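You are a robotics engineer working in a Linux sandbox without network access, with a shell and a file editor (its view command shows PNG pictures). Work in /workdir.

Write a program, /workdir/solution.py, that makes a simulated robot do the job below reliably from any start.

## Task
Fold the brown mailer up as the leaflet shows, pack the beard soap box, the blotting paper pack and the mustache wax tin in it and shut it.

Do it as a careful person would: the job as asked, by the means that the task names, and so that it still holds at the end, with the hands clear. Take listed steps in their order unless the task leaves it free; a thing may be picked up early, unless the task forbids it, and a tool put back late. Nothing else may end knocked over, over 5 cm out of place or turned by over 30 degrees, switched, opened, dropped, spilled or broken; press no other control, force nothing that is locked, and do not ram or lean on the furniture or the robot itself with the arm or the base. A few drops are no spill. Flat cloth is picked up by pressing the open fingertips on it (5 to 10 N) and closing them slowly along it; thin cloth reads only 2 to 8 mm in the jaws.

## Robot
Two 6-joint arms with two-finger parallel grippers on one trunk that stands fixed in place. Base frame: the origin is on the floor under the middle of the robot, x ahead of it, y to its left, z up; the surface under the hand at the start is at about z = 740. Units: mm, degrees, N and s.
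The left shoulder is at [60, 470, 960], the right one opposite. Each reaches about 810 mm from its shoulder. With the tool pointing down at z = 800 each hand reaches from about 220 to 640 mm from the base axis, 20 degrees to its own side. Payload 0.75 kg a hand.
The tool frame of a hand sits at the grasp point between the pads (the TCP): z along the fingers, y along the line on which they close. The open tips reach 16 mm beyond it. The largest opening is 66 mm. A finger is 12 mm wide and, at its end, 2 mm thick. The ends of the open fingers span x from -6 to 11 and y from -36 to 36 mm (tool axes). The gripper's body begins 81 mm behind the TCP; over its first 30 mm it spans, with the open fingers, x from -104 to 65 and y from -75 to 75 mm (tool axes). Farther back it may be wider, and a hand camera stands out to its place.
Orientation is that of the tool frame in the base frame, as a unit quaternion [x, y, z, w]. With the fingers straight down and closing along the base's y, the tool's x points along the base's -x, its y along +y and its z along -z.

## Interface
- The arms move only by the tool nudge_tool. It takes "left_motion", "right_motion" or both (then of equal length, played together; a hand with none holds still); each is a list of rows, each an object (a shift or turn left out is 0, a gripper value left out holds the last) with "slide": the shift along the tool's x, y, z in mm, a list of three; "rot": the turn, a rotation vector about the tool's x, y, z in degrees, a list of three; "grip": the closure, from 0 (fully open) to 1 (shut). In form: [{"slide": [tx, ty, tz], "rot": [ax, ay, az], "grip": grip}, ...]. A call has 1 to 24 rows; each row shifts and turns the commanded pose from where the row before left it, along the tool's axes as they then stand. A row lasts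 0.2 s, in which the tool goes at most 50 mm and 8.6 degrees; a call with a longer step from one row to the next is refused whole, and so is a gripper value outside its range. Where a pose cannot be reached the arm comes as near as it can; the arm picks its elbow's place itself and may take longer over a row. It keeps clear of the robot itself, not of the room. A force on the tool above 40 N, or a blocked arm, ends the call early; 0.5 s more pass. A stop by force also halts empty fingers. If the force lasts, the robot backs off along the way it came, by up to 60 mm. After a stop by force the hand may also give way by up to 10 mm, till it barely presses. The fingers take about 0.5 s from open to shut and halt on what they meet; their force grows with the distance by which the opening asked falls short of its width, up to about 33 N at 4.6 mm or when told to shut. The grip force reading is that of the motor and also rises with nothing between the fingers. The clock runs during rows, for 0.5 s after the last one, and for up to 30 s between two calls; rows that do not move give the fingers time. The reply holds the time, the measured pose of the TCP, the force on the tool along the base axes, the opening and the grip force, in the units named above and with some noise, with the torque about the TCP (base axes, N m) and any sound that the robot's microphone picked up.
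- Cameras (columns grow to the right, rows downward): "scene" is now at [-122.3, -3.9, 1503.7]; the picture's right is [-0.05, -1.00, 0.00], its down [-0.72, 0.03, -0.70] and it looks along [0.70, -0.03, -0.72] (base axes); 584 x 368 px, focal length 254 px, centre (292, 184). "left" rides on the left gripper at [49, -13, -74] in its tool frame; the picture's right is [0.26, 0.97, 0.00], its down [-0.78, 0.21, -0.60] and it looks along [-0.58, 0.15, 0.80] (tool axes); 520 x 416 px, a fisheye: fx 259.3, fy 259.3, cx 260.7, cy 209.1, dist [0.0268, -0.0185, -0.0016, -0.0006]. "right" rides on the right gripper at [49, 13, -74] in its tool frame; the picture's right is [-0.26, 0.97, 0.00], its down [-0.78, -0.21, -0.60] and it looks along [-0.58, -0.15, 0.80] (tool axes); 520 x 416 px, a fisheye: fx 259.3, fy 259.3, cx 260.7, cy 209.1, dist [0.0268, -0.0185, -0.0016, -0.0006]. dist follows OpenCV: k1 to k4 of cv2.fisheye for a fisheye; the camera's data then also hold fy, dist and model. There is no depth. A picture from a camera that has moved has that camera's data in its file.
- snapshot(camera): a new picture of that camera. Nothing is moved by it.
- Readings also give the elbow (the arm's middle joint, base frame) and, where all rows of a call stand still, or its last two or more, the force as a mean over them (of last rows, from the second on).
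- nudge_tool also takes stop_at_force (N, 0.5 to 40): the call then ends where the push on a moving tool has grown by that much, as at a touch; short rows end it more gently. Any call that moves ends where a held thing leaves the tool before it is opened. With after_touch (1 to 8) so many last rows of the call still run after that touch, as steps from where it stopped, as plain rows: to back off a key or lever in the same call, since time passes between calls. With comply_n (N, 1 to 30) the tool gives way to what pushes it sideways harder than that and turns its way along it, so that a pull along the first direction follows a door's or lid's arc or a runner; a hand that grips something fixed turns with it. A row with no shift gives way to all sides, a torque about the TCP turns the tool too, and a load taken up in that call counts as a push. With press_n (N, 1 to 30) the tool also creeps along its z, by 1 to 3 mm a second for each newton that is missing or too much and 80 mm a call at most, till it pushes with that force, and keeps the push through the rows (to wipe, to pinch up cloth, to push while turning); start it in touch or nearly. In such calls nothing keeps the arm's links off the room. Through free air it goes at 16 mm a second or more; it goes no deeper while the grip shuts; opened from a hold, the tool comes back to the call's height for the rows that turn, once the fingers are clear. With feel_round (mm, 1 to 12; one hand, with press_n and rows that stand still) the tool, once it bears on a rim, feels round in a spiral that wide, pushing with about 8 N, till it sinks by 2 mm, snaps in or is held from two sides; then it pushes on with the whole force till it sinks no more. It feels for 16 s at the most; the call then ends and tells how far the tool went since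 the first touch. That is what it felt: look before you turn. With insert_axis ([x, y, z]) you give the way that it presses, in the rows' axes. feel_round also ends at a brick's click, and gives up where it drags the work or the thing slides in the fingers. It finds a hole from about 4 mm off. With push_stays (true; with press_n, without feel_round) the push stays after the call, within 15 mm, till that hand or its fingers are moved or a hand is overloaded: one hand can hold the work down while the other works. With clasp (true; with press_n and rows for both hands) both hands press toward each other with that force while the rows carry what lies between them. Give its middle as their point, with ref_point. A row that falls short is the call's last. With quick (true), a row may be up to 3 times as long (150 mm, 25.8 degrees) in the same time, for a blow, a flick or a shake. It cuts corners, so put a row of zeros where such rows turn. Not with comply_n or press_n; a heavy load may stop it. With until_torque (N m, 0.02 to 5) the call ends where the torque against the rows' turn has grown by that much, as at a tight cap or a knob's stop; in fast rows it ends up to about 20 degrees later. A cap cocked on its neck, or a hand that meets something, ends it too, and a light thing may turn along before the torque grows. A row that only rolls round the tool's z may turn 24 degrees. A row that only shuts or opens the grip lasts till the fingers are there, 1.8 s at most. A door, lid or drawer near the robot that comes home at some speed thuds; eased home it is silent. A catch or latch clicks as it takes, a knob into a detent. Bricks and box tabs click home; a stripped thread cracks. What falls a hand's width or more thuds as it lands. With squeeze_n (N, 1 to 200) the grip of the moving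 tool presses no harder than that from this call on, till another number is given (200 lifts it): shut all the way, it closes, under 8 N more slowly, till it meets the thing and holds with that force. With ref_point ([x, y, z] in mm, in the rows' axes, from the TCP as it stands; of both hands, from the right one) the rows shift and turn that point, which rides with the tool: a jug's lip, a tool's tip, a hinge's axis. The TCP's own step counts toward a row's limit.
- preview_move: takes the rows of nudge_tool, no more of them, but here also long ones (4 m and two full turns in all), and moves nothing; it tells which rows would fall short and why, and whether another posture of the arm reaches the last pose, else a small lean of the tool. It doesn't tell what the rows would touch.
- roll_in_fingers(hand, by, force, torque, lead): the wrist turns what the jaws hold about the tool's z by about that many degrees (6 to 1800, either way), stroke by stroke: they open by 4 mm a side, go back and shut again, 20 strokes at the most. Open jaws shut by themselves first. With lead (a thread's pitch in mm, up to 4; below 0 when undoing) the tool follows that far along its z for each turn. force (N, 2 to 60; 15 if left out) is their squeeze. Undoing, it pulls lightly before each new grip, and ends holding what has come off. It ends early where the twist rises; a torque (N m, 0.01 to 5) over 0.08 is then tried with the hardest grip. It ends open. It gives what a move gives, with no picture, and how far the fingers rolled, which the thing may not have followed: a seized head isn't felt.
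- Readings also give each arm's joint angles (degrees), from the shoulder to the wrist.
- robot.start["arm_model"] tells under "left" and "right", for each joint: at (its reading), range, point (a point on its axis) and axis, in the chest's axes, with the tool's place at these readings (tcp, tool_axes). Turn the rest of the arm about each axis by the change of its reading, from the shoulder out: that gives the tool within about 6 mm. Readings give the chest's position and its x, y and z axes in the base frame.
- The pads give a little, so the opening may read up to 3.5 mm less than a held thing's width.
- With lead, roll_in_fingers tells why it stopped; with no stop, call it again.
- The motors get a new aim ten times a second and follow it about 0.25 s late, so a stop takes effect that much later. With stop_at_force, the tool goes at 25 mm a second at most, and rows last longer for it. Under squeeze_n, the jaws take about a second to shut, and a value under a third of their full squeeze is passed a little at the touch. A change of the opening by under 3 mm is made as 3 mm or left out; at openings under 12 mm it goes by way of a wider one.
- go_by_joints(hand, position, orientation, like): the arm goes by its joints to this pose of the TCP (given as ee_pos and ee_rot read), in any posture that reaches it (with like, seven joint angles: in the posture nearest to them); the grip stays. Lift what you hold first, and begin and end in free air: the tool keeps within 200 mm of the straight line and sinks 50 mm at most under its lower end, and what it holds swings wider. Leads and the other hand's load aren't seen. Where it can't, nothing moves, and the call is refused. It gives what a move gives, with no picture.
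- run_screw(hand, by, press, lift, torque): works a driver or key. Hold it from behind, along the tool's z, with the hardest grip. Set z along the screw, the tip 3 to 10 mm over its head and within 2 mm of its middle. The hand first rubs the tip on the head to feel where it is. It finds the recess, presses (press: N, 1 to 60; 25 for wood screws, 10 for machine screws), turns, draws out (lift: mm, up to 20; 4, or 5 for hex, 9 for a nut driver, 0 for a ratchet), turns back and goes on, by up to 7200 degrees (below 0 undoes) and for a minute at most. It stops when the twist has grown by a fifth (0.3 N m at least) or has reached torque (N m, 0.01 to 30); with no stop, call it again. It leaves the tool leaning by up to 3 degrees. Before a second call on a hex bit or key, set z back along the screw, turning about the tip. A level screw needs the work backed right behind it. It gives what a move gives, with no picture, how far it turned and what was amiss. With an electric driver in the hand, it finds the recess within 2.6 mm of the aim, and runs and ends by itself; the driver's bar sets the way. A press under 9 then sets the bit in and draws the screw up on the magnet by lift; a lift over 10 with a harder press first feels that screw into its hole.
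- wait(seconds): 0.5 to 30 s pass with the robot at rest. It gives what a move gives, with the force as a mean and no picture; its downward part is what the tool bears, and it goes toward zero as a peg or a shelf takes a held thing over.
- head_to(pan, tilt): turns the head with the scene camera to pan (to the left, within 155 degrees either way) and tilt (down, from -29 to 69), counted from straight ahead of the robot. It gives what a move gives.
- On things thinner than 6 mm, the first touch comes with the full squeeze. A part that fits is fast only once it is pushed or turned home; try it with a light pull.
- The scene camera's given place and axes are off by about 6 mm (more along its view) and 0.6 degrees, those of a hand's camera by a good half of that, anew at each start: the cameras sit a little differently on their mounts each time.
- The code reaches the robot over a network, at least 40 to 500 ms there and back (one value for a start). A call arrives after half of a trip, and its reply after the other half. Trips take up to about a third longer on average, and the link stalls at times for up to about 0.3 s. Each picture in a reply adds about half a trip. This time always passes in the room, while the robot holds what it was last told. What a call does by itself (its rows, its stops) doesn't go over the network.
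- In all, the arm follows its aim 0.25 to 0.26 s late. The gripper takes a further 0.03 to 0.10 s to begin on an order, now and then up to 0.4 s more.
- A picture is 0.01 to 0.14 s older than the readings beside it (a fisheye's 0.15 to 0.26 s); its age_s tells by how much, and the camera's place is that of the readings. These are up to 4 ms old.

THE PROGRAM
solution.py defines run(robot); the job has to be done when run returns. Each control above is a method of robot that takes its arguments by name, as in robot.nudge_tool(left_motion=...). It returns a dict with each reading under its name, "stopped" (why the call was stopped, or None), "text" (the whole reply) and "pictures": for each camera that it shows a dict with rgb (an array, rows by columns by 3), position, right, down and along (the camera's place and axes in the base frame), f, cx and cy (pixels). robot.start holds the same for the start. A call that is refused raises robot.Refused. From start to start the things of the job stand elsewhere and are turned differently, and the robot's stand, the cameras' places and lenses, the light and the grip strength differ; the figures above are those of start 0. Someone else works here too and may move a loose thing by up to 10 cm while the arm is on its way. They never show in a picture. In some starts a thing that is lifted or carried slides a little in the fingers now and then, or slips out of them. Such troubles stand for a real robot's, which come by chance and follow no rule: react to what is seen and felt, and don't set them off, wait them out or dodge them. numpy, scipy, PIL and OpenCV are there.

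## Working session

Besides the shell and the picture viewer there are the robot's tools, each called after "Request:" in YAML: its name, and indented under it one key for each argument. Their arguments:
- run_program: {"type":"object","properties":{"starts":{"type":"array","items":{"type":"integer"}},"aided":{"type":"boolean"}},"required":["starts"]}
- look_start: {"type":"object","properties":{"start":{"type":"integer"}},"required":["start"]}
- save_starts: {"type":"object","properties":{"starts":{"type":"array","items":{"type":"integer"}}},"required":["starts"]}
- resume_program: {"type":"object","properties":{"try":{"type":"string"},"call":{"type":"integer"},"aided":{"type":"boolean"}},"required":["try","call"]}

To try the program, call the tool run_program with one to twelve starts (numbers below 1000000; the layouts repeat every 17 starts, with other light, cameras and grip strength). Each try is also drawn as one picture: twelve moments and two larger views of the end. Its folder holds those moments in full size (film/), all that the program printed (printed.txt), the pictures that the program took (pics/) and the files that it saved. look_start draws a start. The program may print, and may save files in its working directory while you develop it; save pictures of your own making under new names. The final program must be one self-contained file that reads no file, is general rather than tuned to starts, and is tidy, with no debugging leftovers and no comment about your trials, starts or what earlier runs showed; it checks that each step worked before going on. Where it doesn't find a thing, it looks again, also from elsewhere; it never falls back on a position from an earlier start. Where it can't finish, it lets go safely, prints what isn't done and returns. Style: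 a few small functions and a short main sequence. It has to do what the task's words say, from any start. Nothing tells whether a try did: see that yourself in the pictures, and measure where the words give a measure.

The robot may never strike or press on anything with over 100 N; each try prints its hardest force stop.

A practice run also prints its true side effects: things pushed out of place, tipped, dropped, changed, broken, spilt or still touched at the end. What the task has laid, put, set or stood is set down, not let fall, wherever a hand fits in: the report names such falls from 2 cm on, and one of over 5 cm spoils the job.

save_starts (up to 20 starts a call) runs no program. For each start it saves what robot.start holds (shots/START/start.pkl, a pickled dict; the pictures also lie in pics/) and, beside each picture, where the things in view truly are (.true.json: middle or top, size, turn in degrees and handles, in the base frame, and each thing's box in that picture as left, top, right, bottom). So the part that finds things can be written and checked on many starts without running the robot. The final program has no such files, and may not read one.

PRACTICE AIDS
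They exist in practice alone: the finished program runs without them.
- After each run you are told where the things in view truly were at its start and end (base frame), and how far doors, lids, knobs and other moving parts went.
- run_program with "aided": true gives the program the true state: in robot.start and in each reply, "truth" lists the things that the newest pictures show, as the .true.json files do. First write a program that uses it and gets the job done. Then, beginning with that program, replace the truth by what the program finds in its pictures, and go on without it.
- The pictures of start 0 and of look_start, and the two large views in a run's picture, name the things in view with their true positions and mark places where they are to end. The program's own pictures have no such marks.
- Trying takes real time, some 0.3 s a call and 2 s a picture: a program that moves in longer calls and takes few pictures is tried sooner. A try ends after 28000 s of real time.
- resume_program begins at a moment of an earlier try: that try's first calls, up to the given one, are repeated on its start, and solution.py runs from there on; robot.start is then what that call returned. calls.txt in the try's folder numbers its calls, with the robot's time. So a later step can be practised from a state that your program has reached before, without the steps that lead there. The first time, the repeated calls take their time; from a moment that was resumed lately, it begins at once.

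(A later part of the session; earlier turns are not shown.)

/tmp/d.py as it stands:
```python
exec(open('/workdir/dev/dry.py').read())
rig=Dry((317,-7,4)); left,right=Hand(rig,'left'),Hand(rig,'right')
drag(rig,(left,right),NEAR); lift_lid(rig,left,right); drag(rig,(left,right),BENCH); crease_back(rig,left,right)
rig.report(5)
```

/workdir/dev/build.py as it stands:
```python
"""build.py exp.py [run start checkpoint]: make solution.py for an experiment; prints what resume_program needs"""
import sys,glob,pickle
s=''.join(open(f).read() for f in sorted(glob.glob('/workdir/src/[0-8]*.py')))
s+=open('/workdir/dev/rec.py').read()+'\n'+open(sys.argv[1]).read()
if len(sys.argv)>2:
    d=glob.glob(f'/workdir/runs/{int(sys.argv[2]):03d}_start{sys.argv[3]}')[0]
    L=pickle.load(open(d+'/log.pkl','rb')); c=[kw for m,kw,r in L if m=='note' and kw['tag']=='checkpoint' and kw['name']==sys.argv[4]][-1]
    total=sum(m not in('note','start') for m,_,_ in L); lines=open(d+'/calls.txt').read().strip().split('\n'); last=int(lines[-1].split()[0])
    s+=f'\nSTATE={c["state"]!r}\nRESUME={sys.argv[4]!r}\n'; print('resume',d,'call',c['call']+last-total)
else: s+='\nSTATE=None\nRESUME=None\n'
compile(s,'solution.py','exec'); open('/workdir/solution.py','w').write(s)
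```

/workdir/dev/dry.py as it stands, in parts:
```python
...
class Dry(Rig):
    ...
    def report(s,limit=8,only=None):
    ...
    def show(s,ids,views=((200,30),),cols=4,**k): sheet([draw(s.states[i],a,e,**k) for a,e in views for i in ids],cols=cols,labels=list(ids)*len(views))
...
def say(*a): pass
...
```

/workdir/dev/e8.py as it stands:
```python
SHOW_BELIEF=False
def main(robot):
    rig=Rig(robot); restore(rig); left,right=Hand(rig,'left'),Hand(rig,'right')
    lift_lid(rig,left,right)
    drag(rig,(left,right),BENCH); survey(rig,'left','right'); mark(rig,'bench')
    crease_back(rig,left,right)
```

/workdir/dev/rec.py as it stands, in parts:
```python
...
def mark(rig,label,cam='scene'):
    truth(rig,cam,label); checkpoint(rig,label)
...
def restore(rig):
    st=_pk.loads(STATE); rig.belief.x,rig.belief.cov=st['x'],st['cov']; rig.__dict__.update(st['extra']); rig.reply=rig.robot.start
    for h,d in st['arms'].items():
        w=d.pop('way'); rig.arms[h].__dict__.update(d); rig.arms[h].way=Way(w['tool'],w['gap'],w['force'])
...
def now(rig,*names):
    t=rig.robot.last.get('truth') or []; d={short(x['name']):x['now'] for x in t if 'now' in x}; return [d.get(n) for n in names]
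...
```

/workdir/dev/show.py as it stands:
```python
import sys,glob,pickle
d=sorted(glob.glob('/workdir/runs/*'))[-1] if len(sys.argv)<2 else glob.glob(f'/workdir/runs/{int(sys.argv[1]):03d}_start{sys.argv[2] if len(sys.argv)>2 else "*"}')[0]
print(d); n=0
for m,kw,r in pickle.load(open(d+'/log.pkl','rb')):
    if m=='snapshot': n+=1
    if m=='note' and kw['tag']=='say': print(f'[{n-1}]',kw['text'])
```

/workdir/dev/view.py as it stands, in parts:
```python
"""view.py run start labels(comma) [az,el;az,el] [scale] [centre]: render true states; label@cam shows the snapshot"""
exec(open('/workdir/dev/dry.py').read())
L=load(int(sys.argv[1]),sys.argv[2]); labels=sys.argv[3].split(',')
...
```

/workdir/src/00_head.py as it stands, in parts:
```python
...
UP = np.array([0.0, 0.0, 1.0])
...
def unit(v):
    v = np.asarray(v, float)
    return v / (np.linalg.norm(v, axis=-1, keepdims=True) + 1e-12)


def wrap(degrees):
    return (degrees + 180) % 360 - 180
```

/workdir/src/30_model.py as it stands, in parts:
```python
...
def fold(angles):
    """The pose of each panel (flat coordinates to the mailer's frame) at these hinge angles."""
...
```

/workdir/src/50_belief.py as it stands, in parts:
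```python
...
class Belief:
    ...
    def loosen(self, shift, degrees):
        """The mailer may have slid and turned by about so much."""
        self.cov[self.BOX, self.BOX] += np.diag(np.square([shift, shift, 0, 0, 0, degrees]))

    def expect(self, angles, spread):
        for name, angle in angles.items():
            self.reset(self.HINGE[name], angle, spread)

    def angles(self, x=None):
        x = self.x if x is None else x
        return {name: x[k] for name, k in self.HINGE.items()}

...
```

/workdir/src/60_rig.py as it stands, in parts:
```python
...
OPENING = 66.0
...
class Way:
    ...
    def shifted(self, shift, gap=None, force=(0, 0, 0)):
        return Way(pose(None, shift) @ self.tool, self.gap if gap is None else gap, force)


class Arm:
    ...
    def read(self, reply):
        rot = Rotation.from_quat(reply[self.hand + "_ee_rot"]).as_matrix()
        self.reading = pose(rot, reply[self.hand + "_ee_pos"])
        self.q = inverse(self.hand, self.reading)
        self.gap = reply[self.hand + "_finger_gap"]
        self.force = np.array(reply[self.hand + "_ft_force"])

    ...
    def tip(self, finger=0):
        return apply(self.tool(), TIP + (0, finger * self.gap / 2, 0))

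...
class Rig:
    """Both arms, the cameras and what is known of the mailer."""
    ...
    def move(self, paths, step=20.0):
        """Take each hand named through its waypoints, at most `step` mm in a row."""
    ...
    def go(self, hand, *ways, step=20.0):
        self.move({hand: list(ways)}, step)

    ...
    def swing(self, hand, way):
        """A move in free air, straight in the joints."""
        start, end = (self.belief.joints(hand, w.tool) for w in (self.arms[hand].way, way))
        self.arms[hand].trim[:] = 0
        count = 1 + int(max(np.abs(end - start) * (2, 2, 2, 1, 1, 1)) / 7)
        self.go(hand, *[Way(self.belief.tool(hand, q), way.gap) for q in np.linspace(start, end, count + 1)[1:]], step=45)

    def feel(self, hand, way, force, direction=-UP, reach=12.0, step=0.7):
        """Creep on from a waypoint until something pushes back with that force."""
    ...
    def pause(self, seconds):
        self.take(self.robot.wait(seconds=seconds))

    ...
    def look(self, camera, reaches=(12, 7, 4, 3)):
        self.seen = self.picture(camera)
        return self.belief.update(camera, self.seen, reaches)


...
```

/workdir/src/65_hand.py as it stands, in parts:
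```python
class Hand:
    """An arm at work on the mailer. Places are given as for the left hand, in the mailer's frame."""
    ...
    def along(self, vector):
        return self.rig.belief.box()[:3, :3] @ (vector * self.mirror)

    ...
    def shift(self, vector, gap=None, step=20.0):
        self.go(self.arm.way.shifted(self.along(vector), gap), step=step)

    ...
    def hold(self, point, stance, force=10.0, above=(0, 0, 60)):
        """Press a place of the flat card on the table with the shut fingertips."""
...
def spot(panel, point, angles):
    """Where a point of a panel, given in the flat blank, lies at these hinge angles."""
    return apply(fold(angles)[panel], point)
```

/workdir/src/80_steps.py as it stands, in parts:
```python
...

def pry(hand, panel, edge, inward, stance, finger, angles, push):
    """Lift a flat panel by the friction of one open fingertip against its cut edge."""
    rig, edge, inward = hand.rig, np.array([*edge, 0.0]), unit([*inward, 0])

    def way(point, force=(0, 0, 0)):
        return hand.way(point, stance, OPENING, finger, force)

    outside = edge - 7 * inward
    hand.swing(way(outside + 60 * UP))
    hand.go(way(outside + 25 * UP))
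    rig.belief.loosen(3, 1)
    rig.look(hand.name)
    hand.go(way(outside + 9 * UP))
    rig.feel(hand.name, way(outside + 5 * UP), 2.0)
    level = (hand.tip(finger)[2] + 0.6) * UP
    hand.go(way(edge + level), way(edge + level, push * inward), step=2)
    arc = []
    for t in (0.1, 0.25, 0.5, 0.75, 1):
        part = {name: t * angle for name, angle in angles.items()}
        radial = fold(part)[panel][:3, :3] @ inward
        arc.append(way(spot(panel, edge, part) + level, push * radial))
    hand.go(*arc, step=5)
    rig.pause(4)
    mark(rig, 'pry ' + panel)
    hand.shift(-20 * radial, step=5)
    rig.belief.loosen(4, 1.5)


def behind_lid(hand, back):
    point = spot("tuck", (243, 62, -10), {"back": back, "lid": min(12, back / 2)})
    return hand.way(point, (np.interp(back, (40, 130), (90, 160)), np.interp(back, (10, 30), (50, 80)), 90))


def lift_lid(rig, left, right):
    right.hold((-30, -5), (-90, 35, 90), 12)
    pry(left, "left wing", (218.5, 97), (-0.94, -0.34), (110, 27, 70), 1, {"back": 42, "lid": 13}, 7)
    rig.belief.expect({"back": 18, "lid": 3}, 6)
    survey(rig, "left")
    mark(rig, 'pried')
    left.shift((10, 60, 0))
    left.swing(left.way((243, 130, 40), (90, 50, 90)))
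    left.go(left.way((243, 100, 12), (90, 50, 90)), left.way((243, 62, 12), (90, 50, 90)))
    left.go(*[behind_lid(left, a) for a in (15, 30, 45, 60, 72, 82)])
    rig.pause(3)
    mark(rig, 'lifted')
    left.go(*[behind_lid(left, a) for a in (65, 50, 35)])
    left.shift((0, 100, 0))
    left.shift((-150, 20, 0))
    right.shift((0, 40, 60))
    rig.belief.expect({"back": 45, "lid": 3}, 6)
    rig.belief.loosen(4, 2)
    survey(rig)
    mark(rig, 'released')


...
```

Request:
resume_program:
  try: "019_start15"
  call: 79
  aided: true

```text
start 15: the program ran to its end; ended at 280 s after 111 calls; force stops 0; side effects: worder box is still touched; picture: runs/022_start15/film.png
truly, at the start (base frame, mm): brown mailer middle [318.0, -7.0, 741.0], turned -86.0 degrees; beard soap box middle [407.0, 363.0, 750.0], turned -117.0 degrees; brown mailer inside top [322.0, -7.0, 743.0], turned -86.0 degrees; blotting paper pack middle [553.0, 312.0, 749.0], turned 105.0 degrees; mustache wax tin middle [384.0, -289.0, 749.0], turned -163.0 degrees; brown mailer left inner wall middle [305.0, 186.0, 741.0], turned to 0.0 degrees (shut 90.0, open 0.0); brown mailer left wall top middle [307.0, 152.0, 741.0], turned to 0.0 degrees (shut 90.0, open 0.0); brown mailer right front ear middle [239.0, -128.0, 741.0], turned to -0.0 degrees (shut 90.0, open 0.0); brown mailer right outer wall middle [326.0, -132.0, 741.0], turned to -0.0 degrees (shut 90.0, open 0.0); brown mailer left back ear middle [397.0, 113.0, 741.0], turned to 0.0 degrees (shut 90.0, open 0.0); brown mailer front wall middle [230.0, -13.0, 741.0], turned to 0.0 degrees (shut 90.0, open 0.0); brown mailer left outer wall middle [309.0, 117.0, 741.0], turned to -0.0 degrees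 (shut 90.0, open 0.0); brown mailer right wall top middle [328.0, -167.0, 741.0], turned to 0.0 degrees (shut 90.0, open 0.0); brown mailer right inner wall middle [331.0, -201.0, 741.0], turned to 0.0 degrees (shut 90.0, open 0.0); brown mailer right back ear middle [412.0, -116.0, 741.0], turned to 0.0 degrees (shut 90.0, open 0.0); brown mailer left lid wing middle [485.0, 109.0, 741.0], turned to 0.0 degrees (shut 90.0, open 0.0)
truly, at the end (base frame, mm): brown mailer middle [288.0, 2.0, 741.0], turned -87.0 degrees; beard soap box middle [407.0, 363.0, 750.0], turned -117.0 degrees; brown mailer inside top [292.0, 3.0, 743.0], turned -87.0 degrees; blotting paper pack middle [553.0, 312.0, 749.0], turned 105.0 degrees; mustache wax tin middle [384.0, -289.0, 749.0], turned -163.0 degrees; brown mailer front wall middle [201.0, -3.0, 742.0], turned to 0.2 degrees (shut 90.0, open 0.0); brown mailer left lid wing middle [456.0, 118.0, 744.0], turned to 0.0 degrees (shut 90.0, open 0.0); brown mailer lid middle [463.0, 13.0, 744.0], turned to -0.0 degrees (shut 90.0, open 0.0); brown mailer left back ear middle [368.0, 122.0, 742.0], turned to 0.0 degrees (shut 90.0, open 0.0); brown mailer back wall middle [376.0, 8.0, 742.0], turned to 1.2 degrees (shut 90.0, open 0.0); brown mailer tuck flap middle [545.0, 18.0, 746.0], turned to 0.6 degrees (shut 90.0, open 0.0); brown mailer right outer wall middle [296.0, -122.0, 742.0], turned to 0.3 degrees (shut 90.0, open 0.0); brown mailer right front ear middle [209.0, -118.0, 742.0], turned to 0.0 degrees (shut 90.0, open 0.0); brown mailer left front ear middle [195.0, 112.0, 742.0], turned to 0.1 degrees (shut 90.0, open 0.0); brown mailer left outer wall middle [281.0, 127.0, 742.0], turned to 0.0 degrees (shut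 90.0, open 0.0); brown mailer right wall top middle [298.0, -157.0, 742.0], turned to 0.1 degrees (shut 90.0, open 0.0)
truly, parts that move: brown mailer left inner wall turns from 90 (shut) to 0 (open) degrees: 0 at the start, 0 to 0 on the way, 0 at the end; brown mailer left wall top turns from 90 (shut) to 0 (open) degrees: 0 at the start, 0 to 0.3 on the way, 0.3 at the end; brown mailer right front ear turns from 90 (shut) to 0 (open) degrees: -0 at the start, -0 to -0 on the way, 0 at the end; brown mailer right outer wall turns from 90 (shut) to 0 (open) degrees: -0 at the start, -0 to 0.4 on the way, 0.3 at the end; brown mailer left back ear turns from 90 (shut) to 0 (open) degrees: 0 at the start, 0 to 0 on the way, 0 at the end; brown mailer front wall turns from 90 (shut) to 0 (open) degrees: 0 at the start, 0 to 0.2 on the way, 0.2 at the end; brown mailer left outer wall turns from 90 (shut) to 0 (open) degrees: -0 at the start, -0 to -0 on the way, 0 at the end; brown mailer right wall top turns from 90 (shut) to 0 (open) degrees: 0 at the start, 0 to 0.2 on the way, 0.1 at the end
```

```bash
cd /workdir; python3 dev/show.py
```

```text
/workdir/runs/022_start15
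[0] TRY (110, 4.5, 20) 6 0 a0 [0.1, -0.1] level 0.1 tip [216.2  99.3  -0.5] [(3.4, 102.8), (7.3, 102.7), (9.3, 102.8), (11.7, 102.7), (13.9, 102.7), (16.8, 102.5)]
[0] residual 0.3 [0.2, -0.3]
[1] TRY (110, 4.5, 20) 6 1 a0 [0.2, -0.3] level -0.0 tip [216.4  99.9  -0.6] [(5.0, 101.0), (8.8, 101.6), (10.6, 102.0), (12.8, 102.1), (14.9, 102.4), (17.0, 102.6)]
[1] residual 2.5 [0.5, -0.7]
[2] TRY (110, 4.5, 20) 3 1 a0 [0.5, -0.7] level 0.1 tip [217.1  98.9  -0.5] [(5.6, 99.5), (9.4, 100.0), (11.5, 100.3), (0.8, 89.2)]
[2] residual 0.8 [0.3, -0.1]
[3] TRY (110, 27, 70) 11 0 a0 [0.3, -0.2] level 2.9 tip [215.3  99.7   3.3] [(5.7, 100.1), (8.6, 101.0), (10.5, 101.0), (12.3, 101.0), (14.3, 101.1), (15.9, 100.8)]
[3] residual 1.3 [0.6, -0.0]
[4] TRY (110, 12, 20) 6 1 a0 [0.6, -0.0] level 0.3 tip [215.5  98.4  -0.1] [(5.2, 99.4), (8.7, 100.1), (10.8, 100.3), (13.0, 100.1), (15.4, 100.2), (17.6, 100.5)]
[4] residual 1.6 [1.2, -0.0]
[5] T end  | box 288 2 741 3 0 bel [289.5   3.5   3.3] F [ 1  0 -1] [-2 -2 16]
```

```bash
cd /workdir; python3 - <<'E'
s=open('/workdir/src/80_steps.py').read()
a=s.index('def pry('); b=s.index('def behind_lid')
s=s[:a]+'''def pry(hand, holder, panel, edge, inward, heading, angles, push):
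    """Lift a flat panel by the friction of one upright finger's pad against its cut edge."""
    rig, edge, inward = hand.rig, np.array([*edge, 0.0]), unit([*inward, 0])
    outward = np.degrees(np.arctan2(-inward[1], -inward[0]))
    finger = np.sign(wrap(heading - outward))

    def way(point, force=(0, 0, 0), tilt=0):
        return hand.way(point, (heading, 4.5 - tilt, outward), OPENING, finger, force)

    outside = edge - 7 * inward
    hand.swing(way(outside + 60 * UP))
    hand.go(way(outside + 25 * UP))
    rig.belief.loosen(3, 1)
    rig.look(hand.name)
    hand.go(way(outside + 9 * UP))
    rig.feel(hand.name, way(outside + 4 * UP), 2.0)
    level = (hand.tip(finger)[2] + 0.6) * UP
    hand.go(way(edge + level), way(edge + level, 2 * inward), step=2)
    resting = holder.arm.way
    braced = resting.shifted(0 * UP, force=resting.force - hand.along(0.55 * push * inward))
    rig.move({hand.name: [way(edge + level, push * inward)], holder.name: [braced]})
    arc = []
    for t in (0.1, 0.25, 0.5, 0.75, 1):
        part = {name: t * angle for name, angle in angles.items()}
        radial = fold(part)[panel][:3, :3] @ inward
        arc.append(way(spot(panel, edge, part) + level, push * radial, min(sum(part.values()), 20)))
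    hand.go(*arc, step=4)
    rig.pause(4)
    mark(rig, 'pry ' + panel)
    rig.move({hand.name: [hand.arm.way.shifted(hand.along(-15 * radial))], holder.name: [resting]}, step=5)
    rig.belief.loosen(4, 1.5)


'''+s[b:]
s=s.replace('''pry(left, "left wing", (218.5, 97), (-0.94, -0.34), (110, 27, 70), 1, {"back": 42, "lid": 13}, 7)''','''pry(left, right, "left wing", (218, 99), (-0.94, -0.34), 110, {"back": 38, "lid": 13}, 9)''').replace("(-90, 35, 90), 12","(-90, 35, 90), 15")
open('/workdir/src/80_steps.py','w').write(s)
E
python3 /tmp/d.py; python3 dev/build.py dev/e8.py 18 15 near
```

```text
 [0-104] l: reach 412 roll 1..83 bend 18..80 twist -27..25 r: reach 412 roll 1..73 bend 23..80 twist -26..25
drag290 [105-237] l: reach 583 roll -16..83 bend 18..82 twist -31..3 r: reach 404 roll 53..75 bend 17..28 twist -26..104
     l:tip+/Lwing 2@230
pry left wing [238-240] l: reach 526 roll -16..-16 bend 67..68 twist -14..-12 r: reach 404 roll 75..75 bend 17..17 twist 81..81
pried [241-326] l: reach 536 roll -16..112 bend 49..67 twist -136..-14
     l:tip+/Lwing 0@266, l:tip-/Lwing 0@267, l:f+/Lwing 0@268, l:f-/Lwing 0@269, l:f-/lid 3@312, l:f-/tuck 0@291, l:f+/tuck 0@291, l:tip-/tuck 0@294, l:tip+/tuck 0@294
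lifted [327-389] l: reach 476 roll 93..111 bend 63..76 twist -163..-114 r: reach 400 roll 62..74 bend 17..21 twist 82..91
     l:tip+/tuck 3@347, l:f+/tuck 0@346, l:tip-/tuck 0@340, l:f-/tuck 0@327, l:f-/lid 3@342
released [390-483] l: reach 392 roll 54..101 bend 21..75 twist -160..-1 r: reach 392 roll 54..78 bend 21..29 twist -26..88
drag378 [484-613] l: reach 545 roll 45..131 bend 29..75 twist -126..2 r: reach 393 roll 45..91 bend 29..38 twist -51..2
     l:tip-/tuck 0@561, l:tip+/tuck 1@603, l:f+/tuck 0@601, l:f-/tuck 0@562, l:f-/lid 3@565
over [614-662] l: reach 467 roll 92..130 bend 63..74 twist -110..-91
     l:tip+/tuck 1@616, l:f+/tuck 0@615, l:tip-/tuck 0@639, l:f-/tuck 0@632
resume /workdir/runs/018_start15 call 48
```

Request:
resume_program:
  try: "018_start15"
  call: 48
  aided: true

```text
start 15: the program ran to its end; ended at 230 s after 90 calls; force stops 0; side effects: worder box right side is still touched; picture: runs/023_start15/film.png
truly, at the start (base frame, mm): brown mailer middle [318.0, -7.0, 741.0], turned -86.0 degrees; beard soap box middle [407.0, 363.0, 750.0], turned -117.0 degrees; brown mailer inside top [322.0, -7.0, 743.0], turned -86.0 degrees; blotting paper pack middle [553.0, 312.0, 749.0], turned 105.0 degrees; mustache wax tin middle [384.0, -289.0, 749.0], turned -163.0 degrees; brown mailer left inner wall middle [305.0, 186.0, 741.0], turned to 0.0 degrees (shut 90.0, open 0.0); brown mailer left wall top middle [307.0, 152.0, 741.0], turned to 0.0 degrees (shut 90.0, open 0.0); brown mailer right front ear middle [239.0, -128.0, 741.0], turned to -0.0 degrees (shut 90.0, open 0.0); brown mailer right outer wall middle [326.0, -132.0, 741.0], turned to -0.0 degrees (shut 90.0, open 0.0); brown mailer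 left back ear middle [397.0, 113.0, 741.0], turned to 0.0 degrees (shut 90.0, open 0.0); brown mailer front wall middle [230.0, -13.0, 741.0], turned to 0.0 degrees (shut 90.0, open 0.0); brown mailer left outer wall middle [309.0, 117.0, 741.0], turned to -0.0 degrees (shut 90.0, open 0.0); brown mailer right wall top middle [328.0, -167.0, 741.0], turned to 0.0 degrees (shut 90.0, open 0.0); brown mailer right inner wall middle [331.0, -201.0, 741.0], turned to 0.0 degrees (shut 90.0, open 0.0); brown mailer right back ear middle [412.0, -116.0, 741.0], turned to 0.0 degrees (shut 90.0, open 0.0); brown mailer left lid wing middle [485.0, 109.0, 741.0], turned to 0.0 degrees (shut 90.0, open 0.0)
truly, at the end (base frame, mm): brown mailer middle [377.0, -2.0, 741.0], turned -90.0 degrees; beard soap box middle [407.0, 363.0, 750.0], turned -117.0 degrees; brown mailer inside top [381.0, -3.0, 743.0], turned -90.0 degrees; blotting paper pack middle [553.0, 312.0, 749.0], turned 105.0 degrees; mustache wax tin middle [384.0, -289.0, 749.0], turned -163.0 degrees; brown mailer right wall top middle [377.0, -162.0, 741.0], turned to 0.4 degrees (shut 90.0, open 0.0); brown mailer right outer wall middle [377.0, -127.0, 741.0], turned to -0.0 degrees (shut 90.0, open 0.0); brown mailer right inner wall middle [376.0, -197.0, 742.0], turned to -0.0 degrees (shut 90.0, open 0.0); brown mailer right front ear middle [290.0, -117.0, 742.0], turned to 0.0 degrees (shut 90.0, open 0.0); brown mailer right back ear middle [461.0, -118.0, 754.0], turned to 0.0 degrees (shut 90.0, open 0.0); brown mailer left lid wing middle [531.0, 102.0, 806.0], turned to 0.5 degrees (shut 90.0, open 0.0); brown mailer front wall middle [289.0, -2.0, 742.0], turned to 0.2 degrees (shut 90.0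, open 0.0); brown mailer right lid wing middle [530.0, -108.0, 806.0], turned to -0.0 degrees (shut 90.0, open 0.0); brown mailer back wall middle [462.0, -3.0, 755.0], turned to 25.0 degrees (shut 90.0, open 0.0); brown mailer left back ear middle [461.0, 112.0, 754.0], turned to 0.0 degrees (shut 90.0, open 0.0); brown mailer left inner wall middle [378.0, 192.0, 742.0], turned to -0.0 degrees (shut 90.0, open 0.0)
truly, parts that move: brown mailer left inner wall turns from 90 (shut) to 0 (open) degrees: 0 at the start, 0 to 0 on the way, -0 at the end; brown mailer left wall top turns from 90 (shut) to 0 (open) degrees: 0 at the start, 0 to 0.4 on the way, 0.4 at the end; brown mailer right front ear turns from 90 (shut) to 0 (open) degrees: -0 at the start, -0 to -0 on the way, 0 at the end; brown mailer right outer wall turns from 90 (shut) to 0 (open) degrees: -0 at the start, -0 to -0 on the way, -0 at the end; brown mailer left back ear turns from 90 (shut) to 0 (open) degrees: 0 at the start, 0 to 0.1 on the way, 0 at the end; brown mailer front wall turns from 90 (shut) to 0 (open) degrees: 0 at the start, 0 to 0.2 on the way, 0.2 at the end; brown mailer left outer wall turns from 90 (shut) to 0 (open) degrees: -0 at the start, -0 to -0 on the way, -0 at the end; brown mailer right wall top turns from 90 (shut) to 0 (open) degrees: 0 at the start, 0 to 0.4 on the way, 0.4 at the end
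```

```bash
cd /workdir; python3 dev/show.py
```

```text
/workdir/runs/023_start15
[1] T pry left wing lid 11 | box 295 0 741 1 0 bel [295.1   1.1   0.8] F [ 2 -3 -1] [-5 -2 12]
[3] shares 0.95 0.87
[4] T pried lid 12 | box 295 0 741 1 0 bel [295.3   2.1   1.4] F [ 0 -1 -2] [ 0  2 11]
[5] T lifted back 59 lid 42 | box 297 -2 741 -1 0 bel [295.3   2.1   1.4] F [ 4  1 -2] [ 0 -1 14]
[6] JUMPED
[6] shares 0.86
[7] T released back 27 | box 294 -8 742 0 0 bel [293.9  -6.3  -0.3] F [ 2  0 -3] [ 1  3 -2]
[8] T drag378 back 25 | box 376 -4 741 0 0 bel [378.   0.   0.] F [-5  1  8] [-4 -2  9]
[11] shares 0.95 0.76 0.78
[12] T bench  | box 376 -4 742 0 0 bel [376.3  -1.9  -0.1] F [ 0  0 -2] [ 0  0 -3]
[13] T over back 25 | box 377 -3 741 0 0 bel [376.3  -1.9  -0.1] F [1 0 1] [-4 -3 12]
[14] shares 0.91
[15] T back back 25 | box 377 -2 741 0 0 bel [377.3  -0.8  -0. ] F [ 3 -1 -2] [-2 -3 12]
```

```bash
cd /workdir; python3 - <<'E'
s=open('/workdir/src/80_steps.py').read()
s=s.replace("(heading, 4.5 - tilt, outward)","(heading, 6 - tilt, outward)").replace("min(sum(part.values()), 20)","min(0.75 * sum(part.values()), 36)")
s=s.replace("outside = edge - 7 * inward","outside = edge - 4.5 * inward")
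s=s.replace("""    hand.go(*arc, step=4)
""","""    for a in arc:
        hand.go(a, step=2)
        say(now(rig, *angles, panel, 'lid'), hand.tip(finger), hand.arm.force, holder.arm.force)
""").replace("(0.1, 0.25, 0.5, 0.75, 1)","(0.08, 0.16, 0.25, 0.35, 0.5, 0.65, 0.8, 1)")
s=s.replace("    mark(rig, 'pry ' + panel)\n    rig.move({hand.name: [hand.arm.way.shifted(hand.along(-15 * radial))], holder.name: [resting]}, step=5)","""    mark(rig, 'pry ' + panel)
    rig.move({hand.name: [hand.arm.way.shifted(hand.along(-3 * radial))], holder.name: [resting]}, step=5)
    hand.shift((0, 60, 25))""")
open('/workdir/src/80_steps.py','w').write(s)
E
echo 'def now(*a): return []' >> dev/dry.py
cat > dev/e12.py <<'E'
def steps(rig,left,right):
    right.hold((15, -15), (180, 45, 90), 15)
    pry(left,right,'front',(-119.4,55),(1,0),-90,{'front':65},13); mark(rig,'front'); rig.belief.expect({'front':34},5)
    left.shift((0,30,80)); right.shift((0,20,50)); right.hold((-15, -40), (180, 40, 90), 15)
    pry(left,right,'left back ear',(116.6,106),(-1,0),90,{'back':65},13); mark(rig,'back')
def main(robot):
    rig=Rig(robot); restore(rig); left,right=Hand(rig,'left'),Hand(rig,'right'); steps(rig,left,right)
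E
cat > /tmp/d.py <<'E'
exec(open('/workdir/dev/dry.py').read()); exec(open(sys.argv[1]).read())
rig=Dry((378,0,0),eval(sys.argv[2]) if len(sys.argv)>2 else {}); left,right=Hand(rig,'left'),Hand(rig,'right')
steps(rig,left,right)
rig.report(5)
if len(sys.argv)>3: rig.show(eval(sys.argv[3]),eval(sys.argv[4]) if len(sys.argv)>4 else ((200,30),(90,10)))
E
python3 /tmp/d.py dev/e12.py; python3 dev/build.py dev/e12.py 19 15 bench
```

```text
 [0-153] l: reach 555 roll -7..22 bend 47..89 twist 28..159 r: reach 476 roll 1..75 bend 31..80 twist -18..25
     l:tip+/front 3@142, r:eye/other+25 -0@148, l:eye/other+25 -24@151, l:stalk/other+25 -17@151, r:rail/other+25 -24@151, r:f+/other+25 -1@151
pry front [154-167] l: reach 555 roll 20..22 bend 85..89 twist 128..133 r: reach 476 roll 75..75 bend 31..31 twist -18..-18
     l:tip+/front 5@154, l:eye/other+25 -25@156, l:stalk/other+25 -17@154, r:f+/other+25 4@154, r:rail/other+25 -24@157
front [168-281] l: reach 568 roll -41..20 bend 38..93 twist -51..128 r: reach 483 roll 51..74 bend 28..34 twist -17..11
     l:d405/other+25 -25@277, r:d405/other+25 -20@263, r:motor/other+25 -9@279, l:tip+/Lback ear 3@277, r:wrist/other+25 -4@278, r:rail/other+25 -24@278, l:motor/other+25 -23@279, r:f+/other+25 1@279, r:stalk/other+25 -7@279, l:tip+/Lwing 2@281, r:d405/lid 0@280, r:eye/other+25 3@281, r:d405/Rwing 1@281
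pry left back ear [282-295] l: reach 453 roll -43..-41 bend 34..38 twist -8..-5 r: reach 483 roll 61..61 bend 28..28 twist -1..-1
     l:tip+/Lback ear 4@282, l:tip+/Lwing 1@286, l:d405/other+25 -25@285, l:motor/other+25 -21@282, r:d405/lid 0@282, r:d405/Rwing 1@282, r:rail/other+25 -25@290, r:motor/other+25 -1@282, r:eye/other+25 4@282, r:stalk/other+25 -0@282, r:wrist/other+25 -4@284
resume /workdir/runs/019_start15 call 122
```

```bash
cd /workdir; ls; ls src dev; wc -l src/*.py; cat src/00_head.py src/10_kin.py src/30_model.py
```

```text
dev
pics
runs
shots
solution.py
src
start0
dev:
build.py
cal1.pkl
cal1.py
cal2.py
cal3.py
cal4.pkl
cal4.py
cal5.py
dry.py
e1.py
e10.py
e11.py
e12.py
e2.py
e3.py
e4.py
e5.py
e6.py
e7.py
e8.py
e9.py
e_cal.py
fing.py
geo.py
kin.py
lib.py
lib0.py
mosaic.png
mosaic.py
moves.py
poses004.pkl
rec.py
show.py
true_poses.npy
view.py

src:
00_head.py
10_kin.py
30_model.py
40_vision.py
50_belief.py
60_rig.py
65_hand.py
70_setup.py
80_steps.py
   70 src/00_head.py
   53 src/10_kin.py
  106 src/30_model.py
  150 src/40_vision.py
  144 src/50_belief.py
  188 src/60_rig.py
   44 src/65_hand.py
   26 src/70_setup.py
   98 src/80_steps.py
  879 total
"""Fold a roll-end mailer with two hands, pack three things in it and shut it."""
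import cv2
import numpy as np
from scipy.ndimage import map_coordinates
from scipy.spatial.transform import Rotation

TABLE = 740.0
SIDE = {"left": 1, "right": -1}
OTHER = {"left": "right", "right": "left"}
UP = np.array([0.0, 0.0, 1.0])


class Unfinished(Exception):
    """A step could not be done."""


# ---------------------------------------------------------------- geometry

def turn(axis, degrees):
    x, y, z = np.asarray(axis, float) / np.linalg.norm(axis)
    k = np.array([[0, -z, y], [z, 0, -x], [-y, x, 0]])
    a = np.radians(degrees)
    return np.eye(3) + np.sin(a) * k + (1 - np.cos(a)) * k @ k


def rx(a):
    return turn((1, 0, 0), a)


def ry(a):
    return turn((0, 1, 0), a)


def rz(a):
    return turn((0, 0, 1), a)


def pose(rot=None, pos=(0, 0, 0)):
    t = np.eye(4)
    t[:3, :3] = np.eye(3) if rot is None else rot
    t[:3, 3] = pos
    return t


def inv(t):
    return pose(t[:3, :3].T, -t[:3, :3].T @ t[:3, 3])


def apply(t, points):
    return np.asarray(points, float) @ t[:3, :3].T + t[:3, 3]


def rotvec(rot):
    return Rotation.from_matrix(rot).as_rotvec(degrees=True)


def small_pose(x):
    """The pose of a shift x[:3] and a rotation vector x[3:]."""
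    return pose(Rotation.from_rotvec(x[3:], degrees=True).as_matrix(), x[:3])


def unit(v):
    v = np.asarray(v, float)
    return v / (np.linalg.norm(v, axis=-1, keepdims=True) + 1e-12)


def wrap(degrees):
    return (degrees + 180) % 360 - 180


# ---------------------------------------------------------------- arm kinematics

UPPER_ARM = np.array([59.55, 0.0, 300.0])
FOREARM = 300.0
HAND = 199.8


def shoulder(hand):
    return np.array([60.0, 470.0 * SIDE[hand], 960.0])


def chain(hand, q):
    """A point on each joint's axis, the axes, and the tool's pose."""
    s, p0 = SIDE[hand], shoulder(hand)
    r0 = rz(-s * q[0])
    r1 = r0 @ ry(q[1])
    r2 = r1 @ ry(q[2] - 90)
    r3 = r2 @ rx(-s * q[3])
    r4 = r3 @ ry(q[4])
    r5 = r4 @ rx(-s * q[5])
    p1 = p0 + r1 @ UPPER_ARM
    p2 = p1 + r2[:, 0] * FOREARM
    axes = [-s * UP, r0[:, 1], r1[:, 1], -s * r2[:, 0], r3[:, 1], -s * r4[:, 0]]
    tool = pose(r5 @ ry(90), p2 + r5[:, 0] * HAND)
    return np.array([p0, p0, p1, p2, p2, p2]), np.array(axes), tool


def forward(hand, q):
    return chain(hand, q)[2]


def inverse(hand, tool):
    """The joint angles for a tool pose, elbow up and wrist bent down."""
    s = SIDE[hand]
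    w = tool[:3, 3] - tool[:3, 2] * HAND - shoulder(hand)
    upper, r = np.linalg.norm(UPPER_ARM), np.hypot(w[0], w[1])
    d = min(np.hypot(r, w[2]), upper + FOREARM - 0.01)
    rise = np.arctan2(w[2], r) + np.arccos((upper ** 2 + d * d - FOREARM ** 2) / (2 * upper * d))
    heading = np.degrees(np.arctan2(w[1], w[0]))
    lean = np.degrees(np.arctan2(UPPER_ARM[2], UPPER_ARM[0]) - rise)
    dip = -np.degrees(np.arctan2(w[2] - upper * np.sin(rise), r - upper * np.cos(rise)))
    m = (rz(heading) @ ry(dip)).T @ tool[:3, :3] @ ry(-90)
    roll, bend, twist = np.degrees([np.arctan2(m[1, 0], -m[2, 0]), np.arccos(np.clip(m[0, 0], -1, 1)),
                                    np.arctan2(m[0, 1], m[0, 2])])
    return wrap(np.array([-s * heading, lean, dip - lean + 90, -s * roll, bend, -s * twist]))


def torques(hand, q, point, force):
    """The joint torques (N m) of a force at a point of the hand."""
    points, axes, tool = chain(hand, q)
    return np.cross(axes, apply(tool, point) - points) @ np.asarray(force, float) / 1000


# ---------------------------------------------------------------- the mailer's shape
# The mailer's frame lies in the middle of its floor: u (x) toward the lid, v (y) to the left.

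CARD = 2.8
FLOOR_U, FLOOR_V, WALL = 56.5, 93.3, 62.9
EAR_V, WING_V, LID = 89.9, 81.9, 109.6


def both_sides(half):
    return half + [(u, -v) for u, v in reversed(half)]


def flat_panels():
    """name: (parent, a point of the hinge, its axis, the outline in the flat blank)."""
    panels = {
        "floor": (None, (0, 0), (0, 1), [(-56.5, 93.3), (56.5, 93.3), (56.5, -93.3), (-56.5, -93.3)]),
        "front": ("floor", (-FLOOR_U, 0), (0, 1),
                  both_sides([(-109.4, 0.1), (-112.3, 7.1), (-119.4, 10), (-119.4, 89.9), (-56.5, 89.9)])),
        "back": ("floor", (FLOOR_U, 0), (0, -1), both_sides([(119.4, 89.9), (56.5, 89.9)])),
        "lid": ("back", (119.4, 0), (0, -1), both_sides([(229, 81.9), (119.4, 81.9)])),
        "tuck": ("lid", (229, 0), (0, -1),
                 both_sides([(286.5, 59), (284.5, 68), (278, 75), (268, 77.3), (229, 77.3)])),
    }
    ear = [(60, 89.9), (60.3, 138.5), (63.5, 142), (102, 142), (116, 117.5), (117.3, 89.9)]
    wing = [(121.5, 81.9), (125.3, 96), (135, 110), (150, 124), (168.5, 135.8), (204.5, 135.8), (224, 81.9)]
    for hand, s in SIDE.items():
        for name, parent, v, outline in (
                ("outer", "floor", FLOOR_V, [(-58.3, 93.3), (-58.3, 156.2), (58.3, 156.2), (58.3, 93.3)]),
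                ("top", hand + " outer", 156.2, [(-54.3, 156.2), (-54.3, 163.1), (54.3, 163.1), (54.3, 156.2)]),
                ("inner", hand + " top", 163.1, [(-54.2, 163.1), (-51.2, 225.3), (51.2, 225.3), (54.2, 163.1)]),
                ("front ear", "front", EAR_V, [(-a, b) for a, b in ear]),
                ("back ear", "back", EAR_V, ear),
                ("wing", "lid", WING_V, wing)):
            panels[f"{hand} {name}"] = (parent, (0, s * v), (s, 0), [(a, s * b) for a, b in outline])
    return panels


PANELS = flat_panels()
NAMES = list(PANELS)
HINGES = NAMES[1:]
SLOTS = [[(a * u, s * v) for u, v in ((18, 84.2), (42.3, 84.2), (42.3, 89), (18, 89))]
         for a in (1, -1) for s in (1, -1)]


def fold(angles):
    """The pose of each panel (flat coordinates to the mailer's frame) at these hinge angles."""
    poses = {"floor": np.eye(4)}
    for name in HINGES:
        parent, point, axis, _ = PANELS[name]
        rot, point = turn((*axis, 0), angles.get(name, 0)), np.array([*point, 0.0])
        poses[name] = poses[parent] @ pose(rot, point - rot @ point)
    return poses


def panel_map():
    """The flat blank as a picture of panel numbers, a pixel to half a millimetre."""
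    image = np.full((1000, 1200), 255, np.uint8)
    for k, outline in [(k, PANELS[n][3]) for k, n in enumerate(NAMES)] + [(255, s) for s in SLOTS]:
        cv2.fillPoly(image, [np.round((np.array(outline) + (300, 250)) * 16).astype(np.int32)], k, shift=3)
    return image


PANEL_MAP = panel_map()


def panel_at(points):
    cols, rows = np.round((points[..., :2] + (300, 250)) * 2).astype(int).T
    return PANEL_MAP[np.clip(rows, 0, 999), np.clip(cols, 0, 1199)].T


def cast(poses, origin, rays):
    """The number of the first panel on each ray (255: none)."""
    first, nearest = np.full(len(rays), 255), np.full(len(rays), np.inf)
    for k, name in enumerate(NAMES):
        back = inv(poses[name])
        o, d = apply(back, origin), rays @ back[:3, :3].T
        t = np.clip((np.sign(o[2]) * CARD / 2 - o[2]) / (d[:, 2] + 1e-12), -1, 2000)
        hit = (t > 0) & (t < nearest) & (panel_at(o + d * t[:, None]) == k)
        first[hit], nearest[hit] = k, t[hit]
    return first


def edge_samples(step=4.0):
    """Points on the cut edges and creases: panel, place, outward direction, and which are creases."""
    rows = []
    for k, outline in [(k, PANELS[n][3]) for k, n in enumerate(NAMES)] + [(0, s) for s in SLOTS]:
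        outline = np.array(outline, float)
        for a, b in zip(outline, np.roll(outline, -1, 0)):
            length = np.linalg.norm(b - a)
            normal = unit([b[1] - a[1], a[0] - b[0]])
            if panel_at((a + b) / 2 + normal * 1.2) == k:
                normal = -normal
            count = int((length - 2) / step)
            for t in (np.arange(count) + 1) / (count + 1):
                point = a + (b - a) * t
                beyond = panel_at(point + normal)
                if beyond == 255 or beyond < k:
                    rows.append((k, *point, *normal, beyond != 255))
    rows = np.array(rows)
    flat = np.zeros((len(rows), 1))
    return rows[:, 0].astype(int), np.hstack([rows[:, 1:3], flat]), np.hstack([rows[:, 3:5], flat]), rows[:, 5] > 0


EDGE_PANEL, EDGE_POINT, EDGE_OUT, EDGE_CREASE = edge_samples()
```

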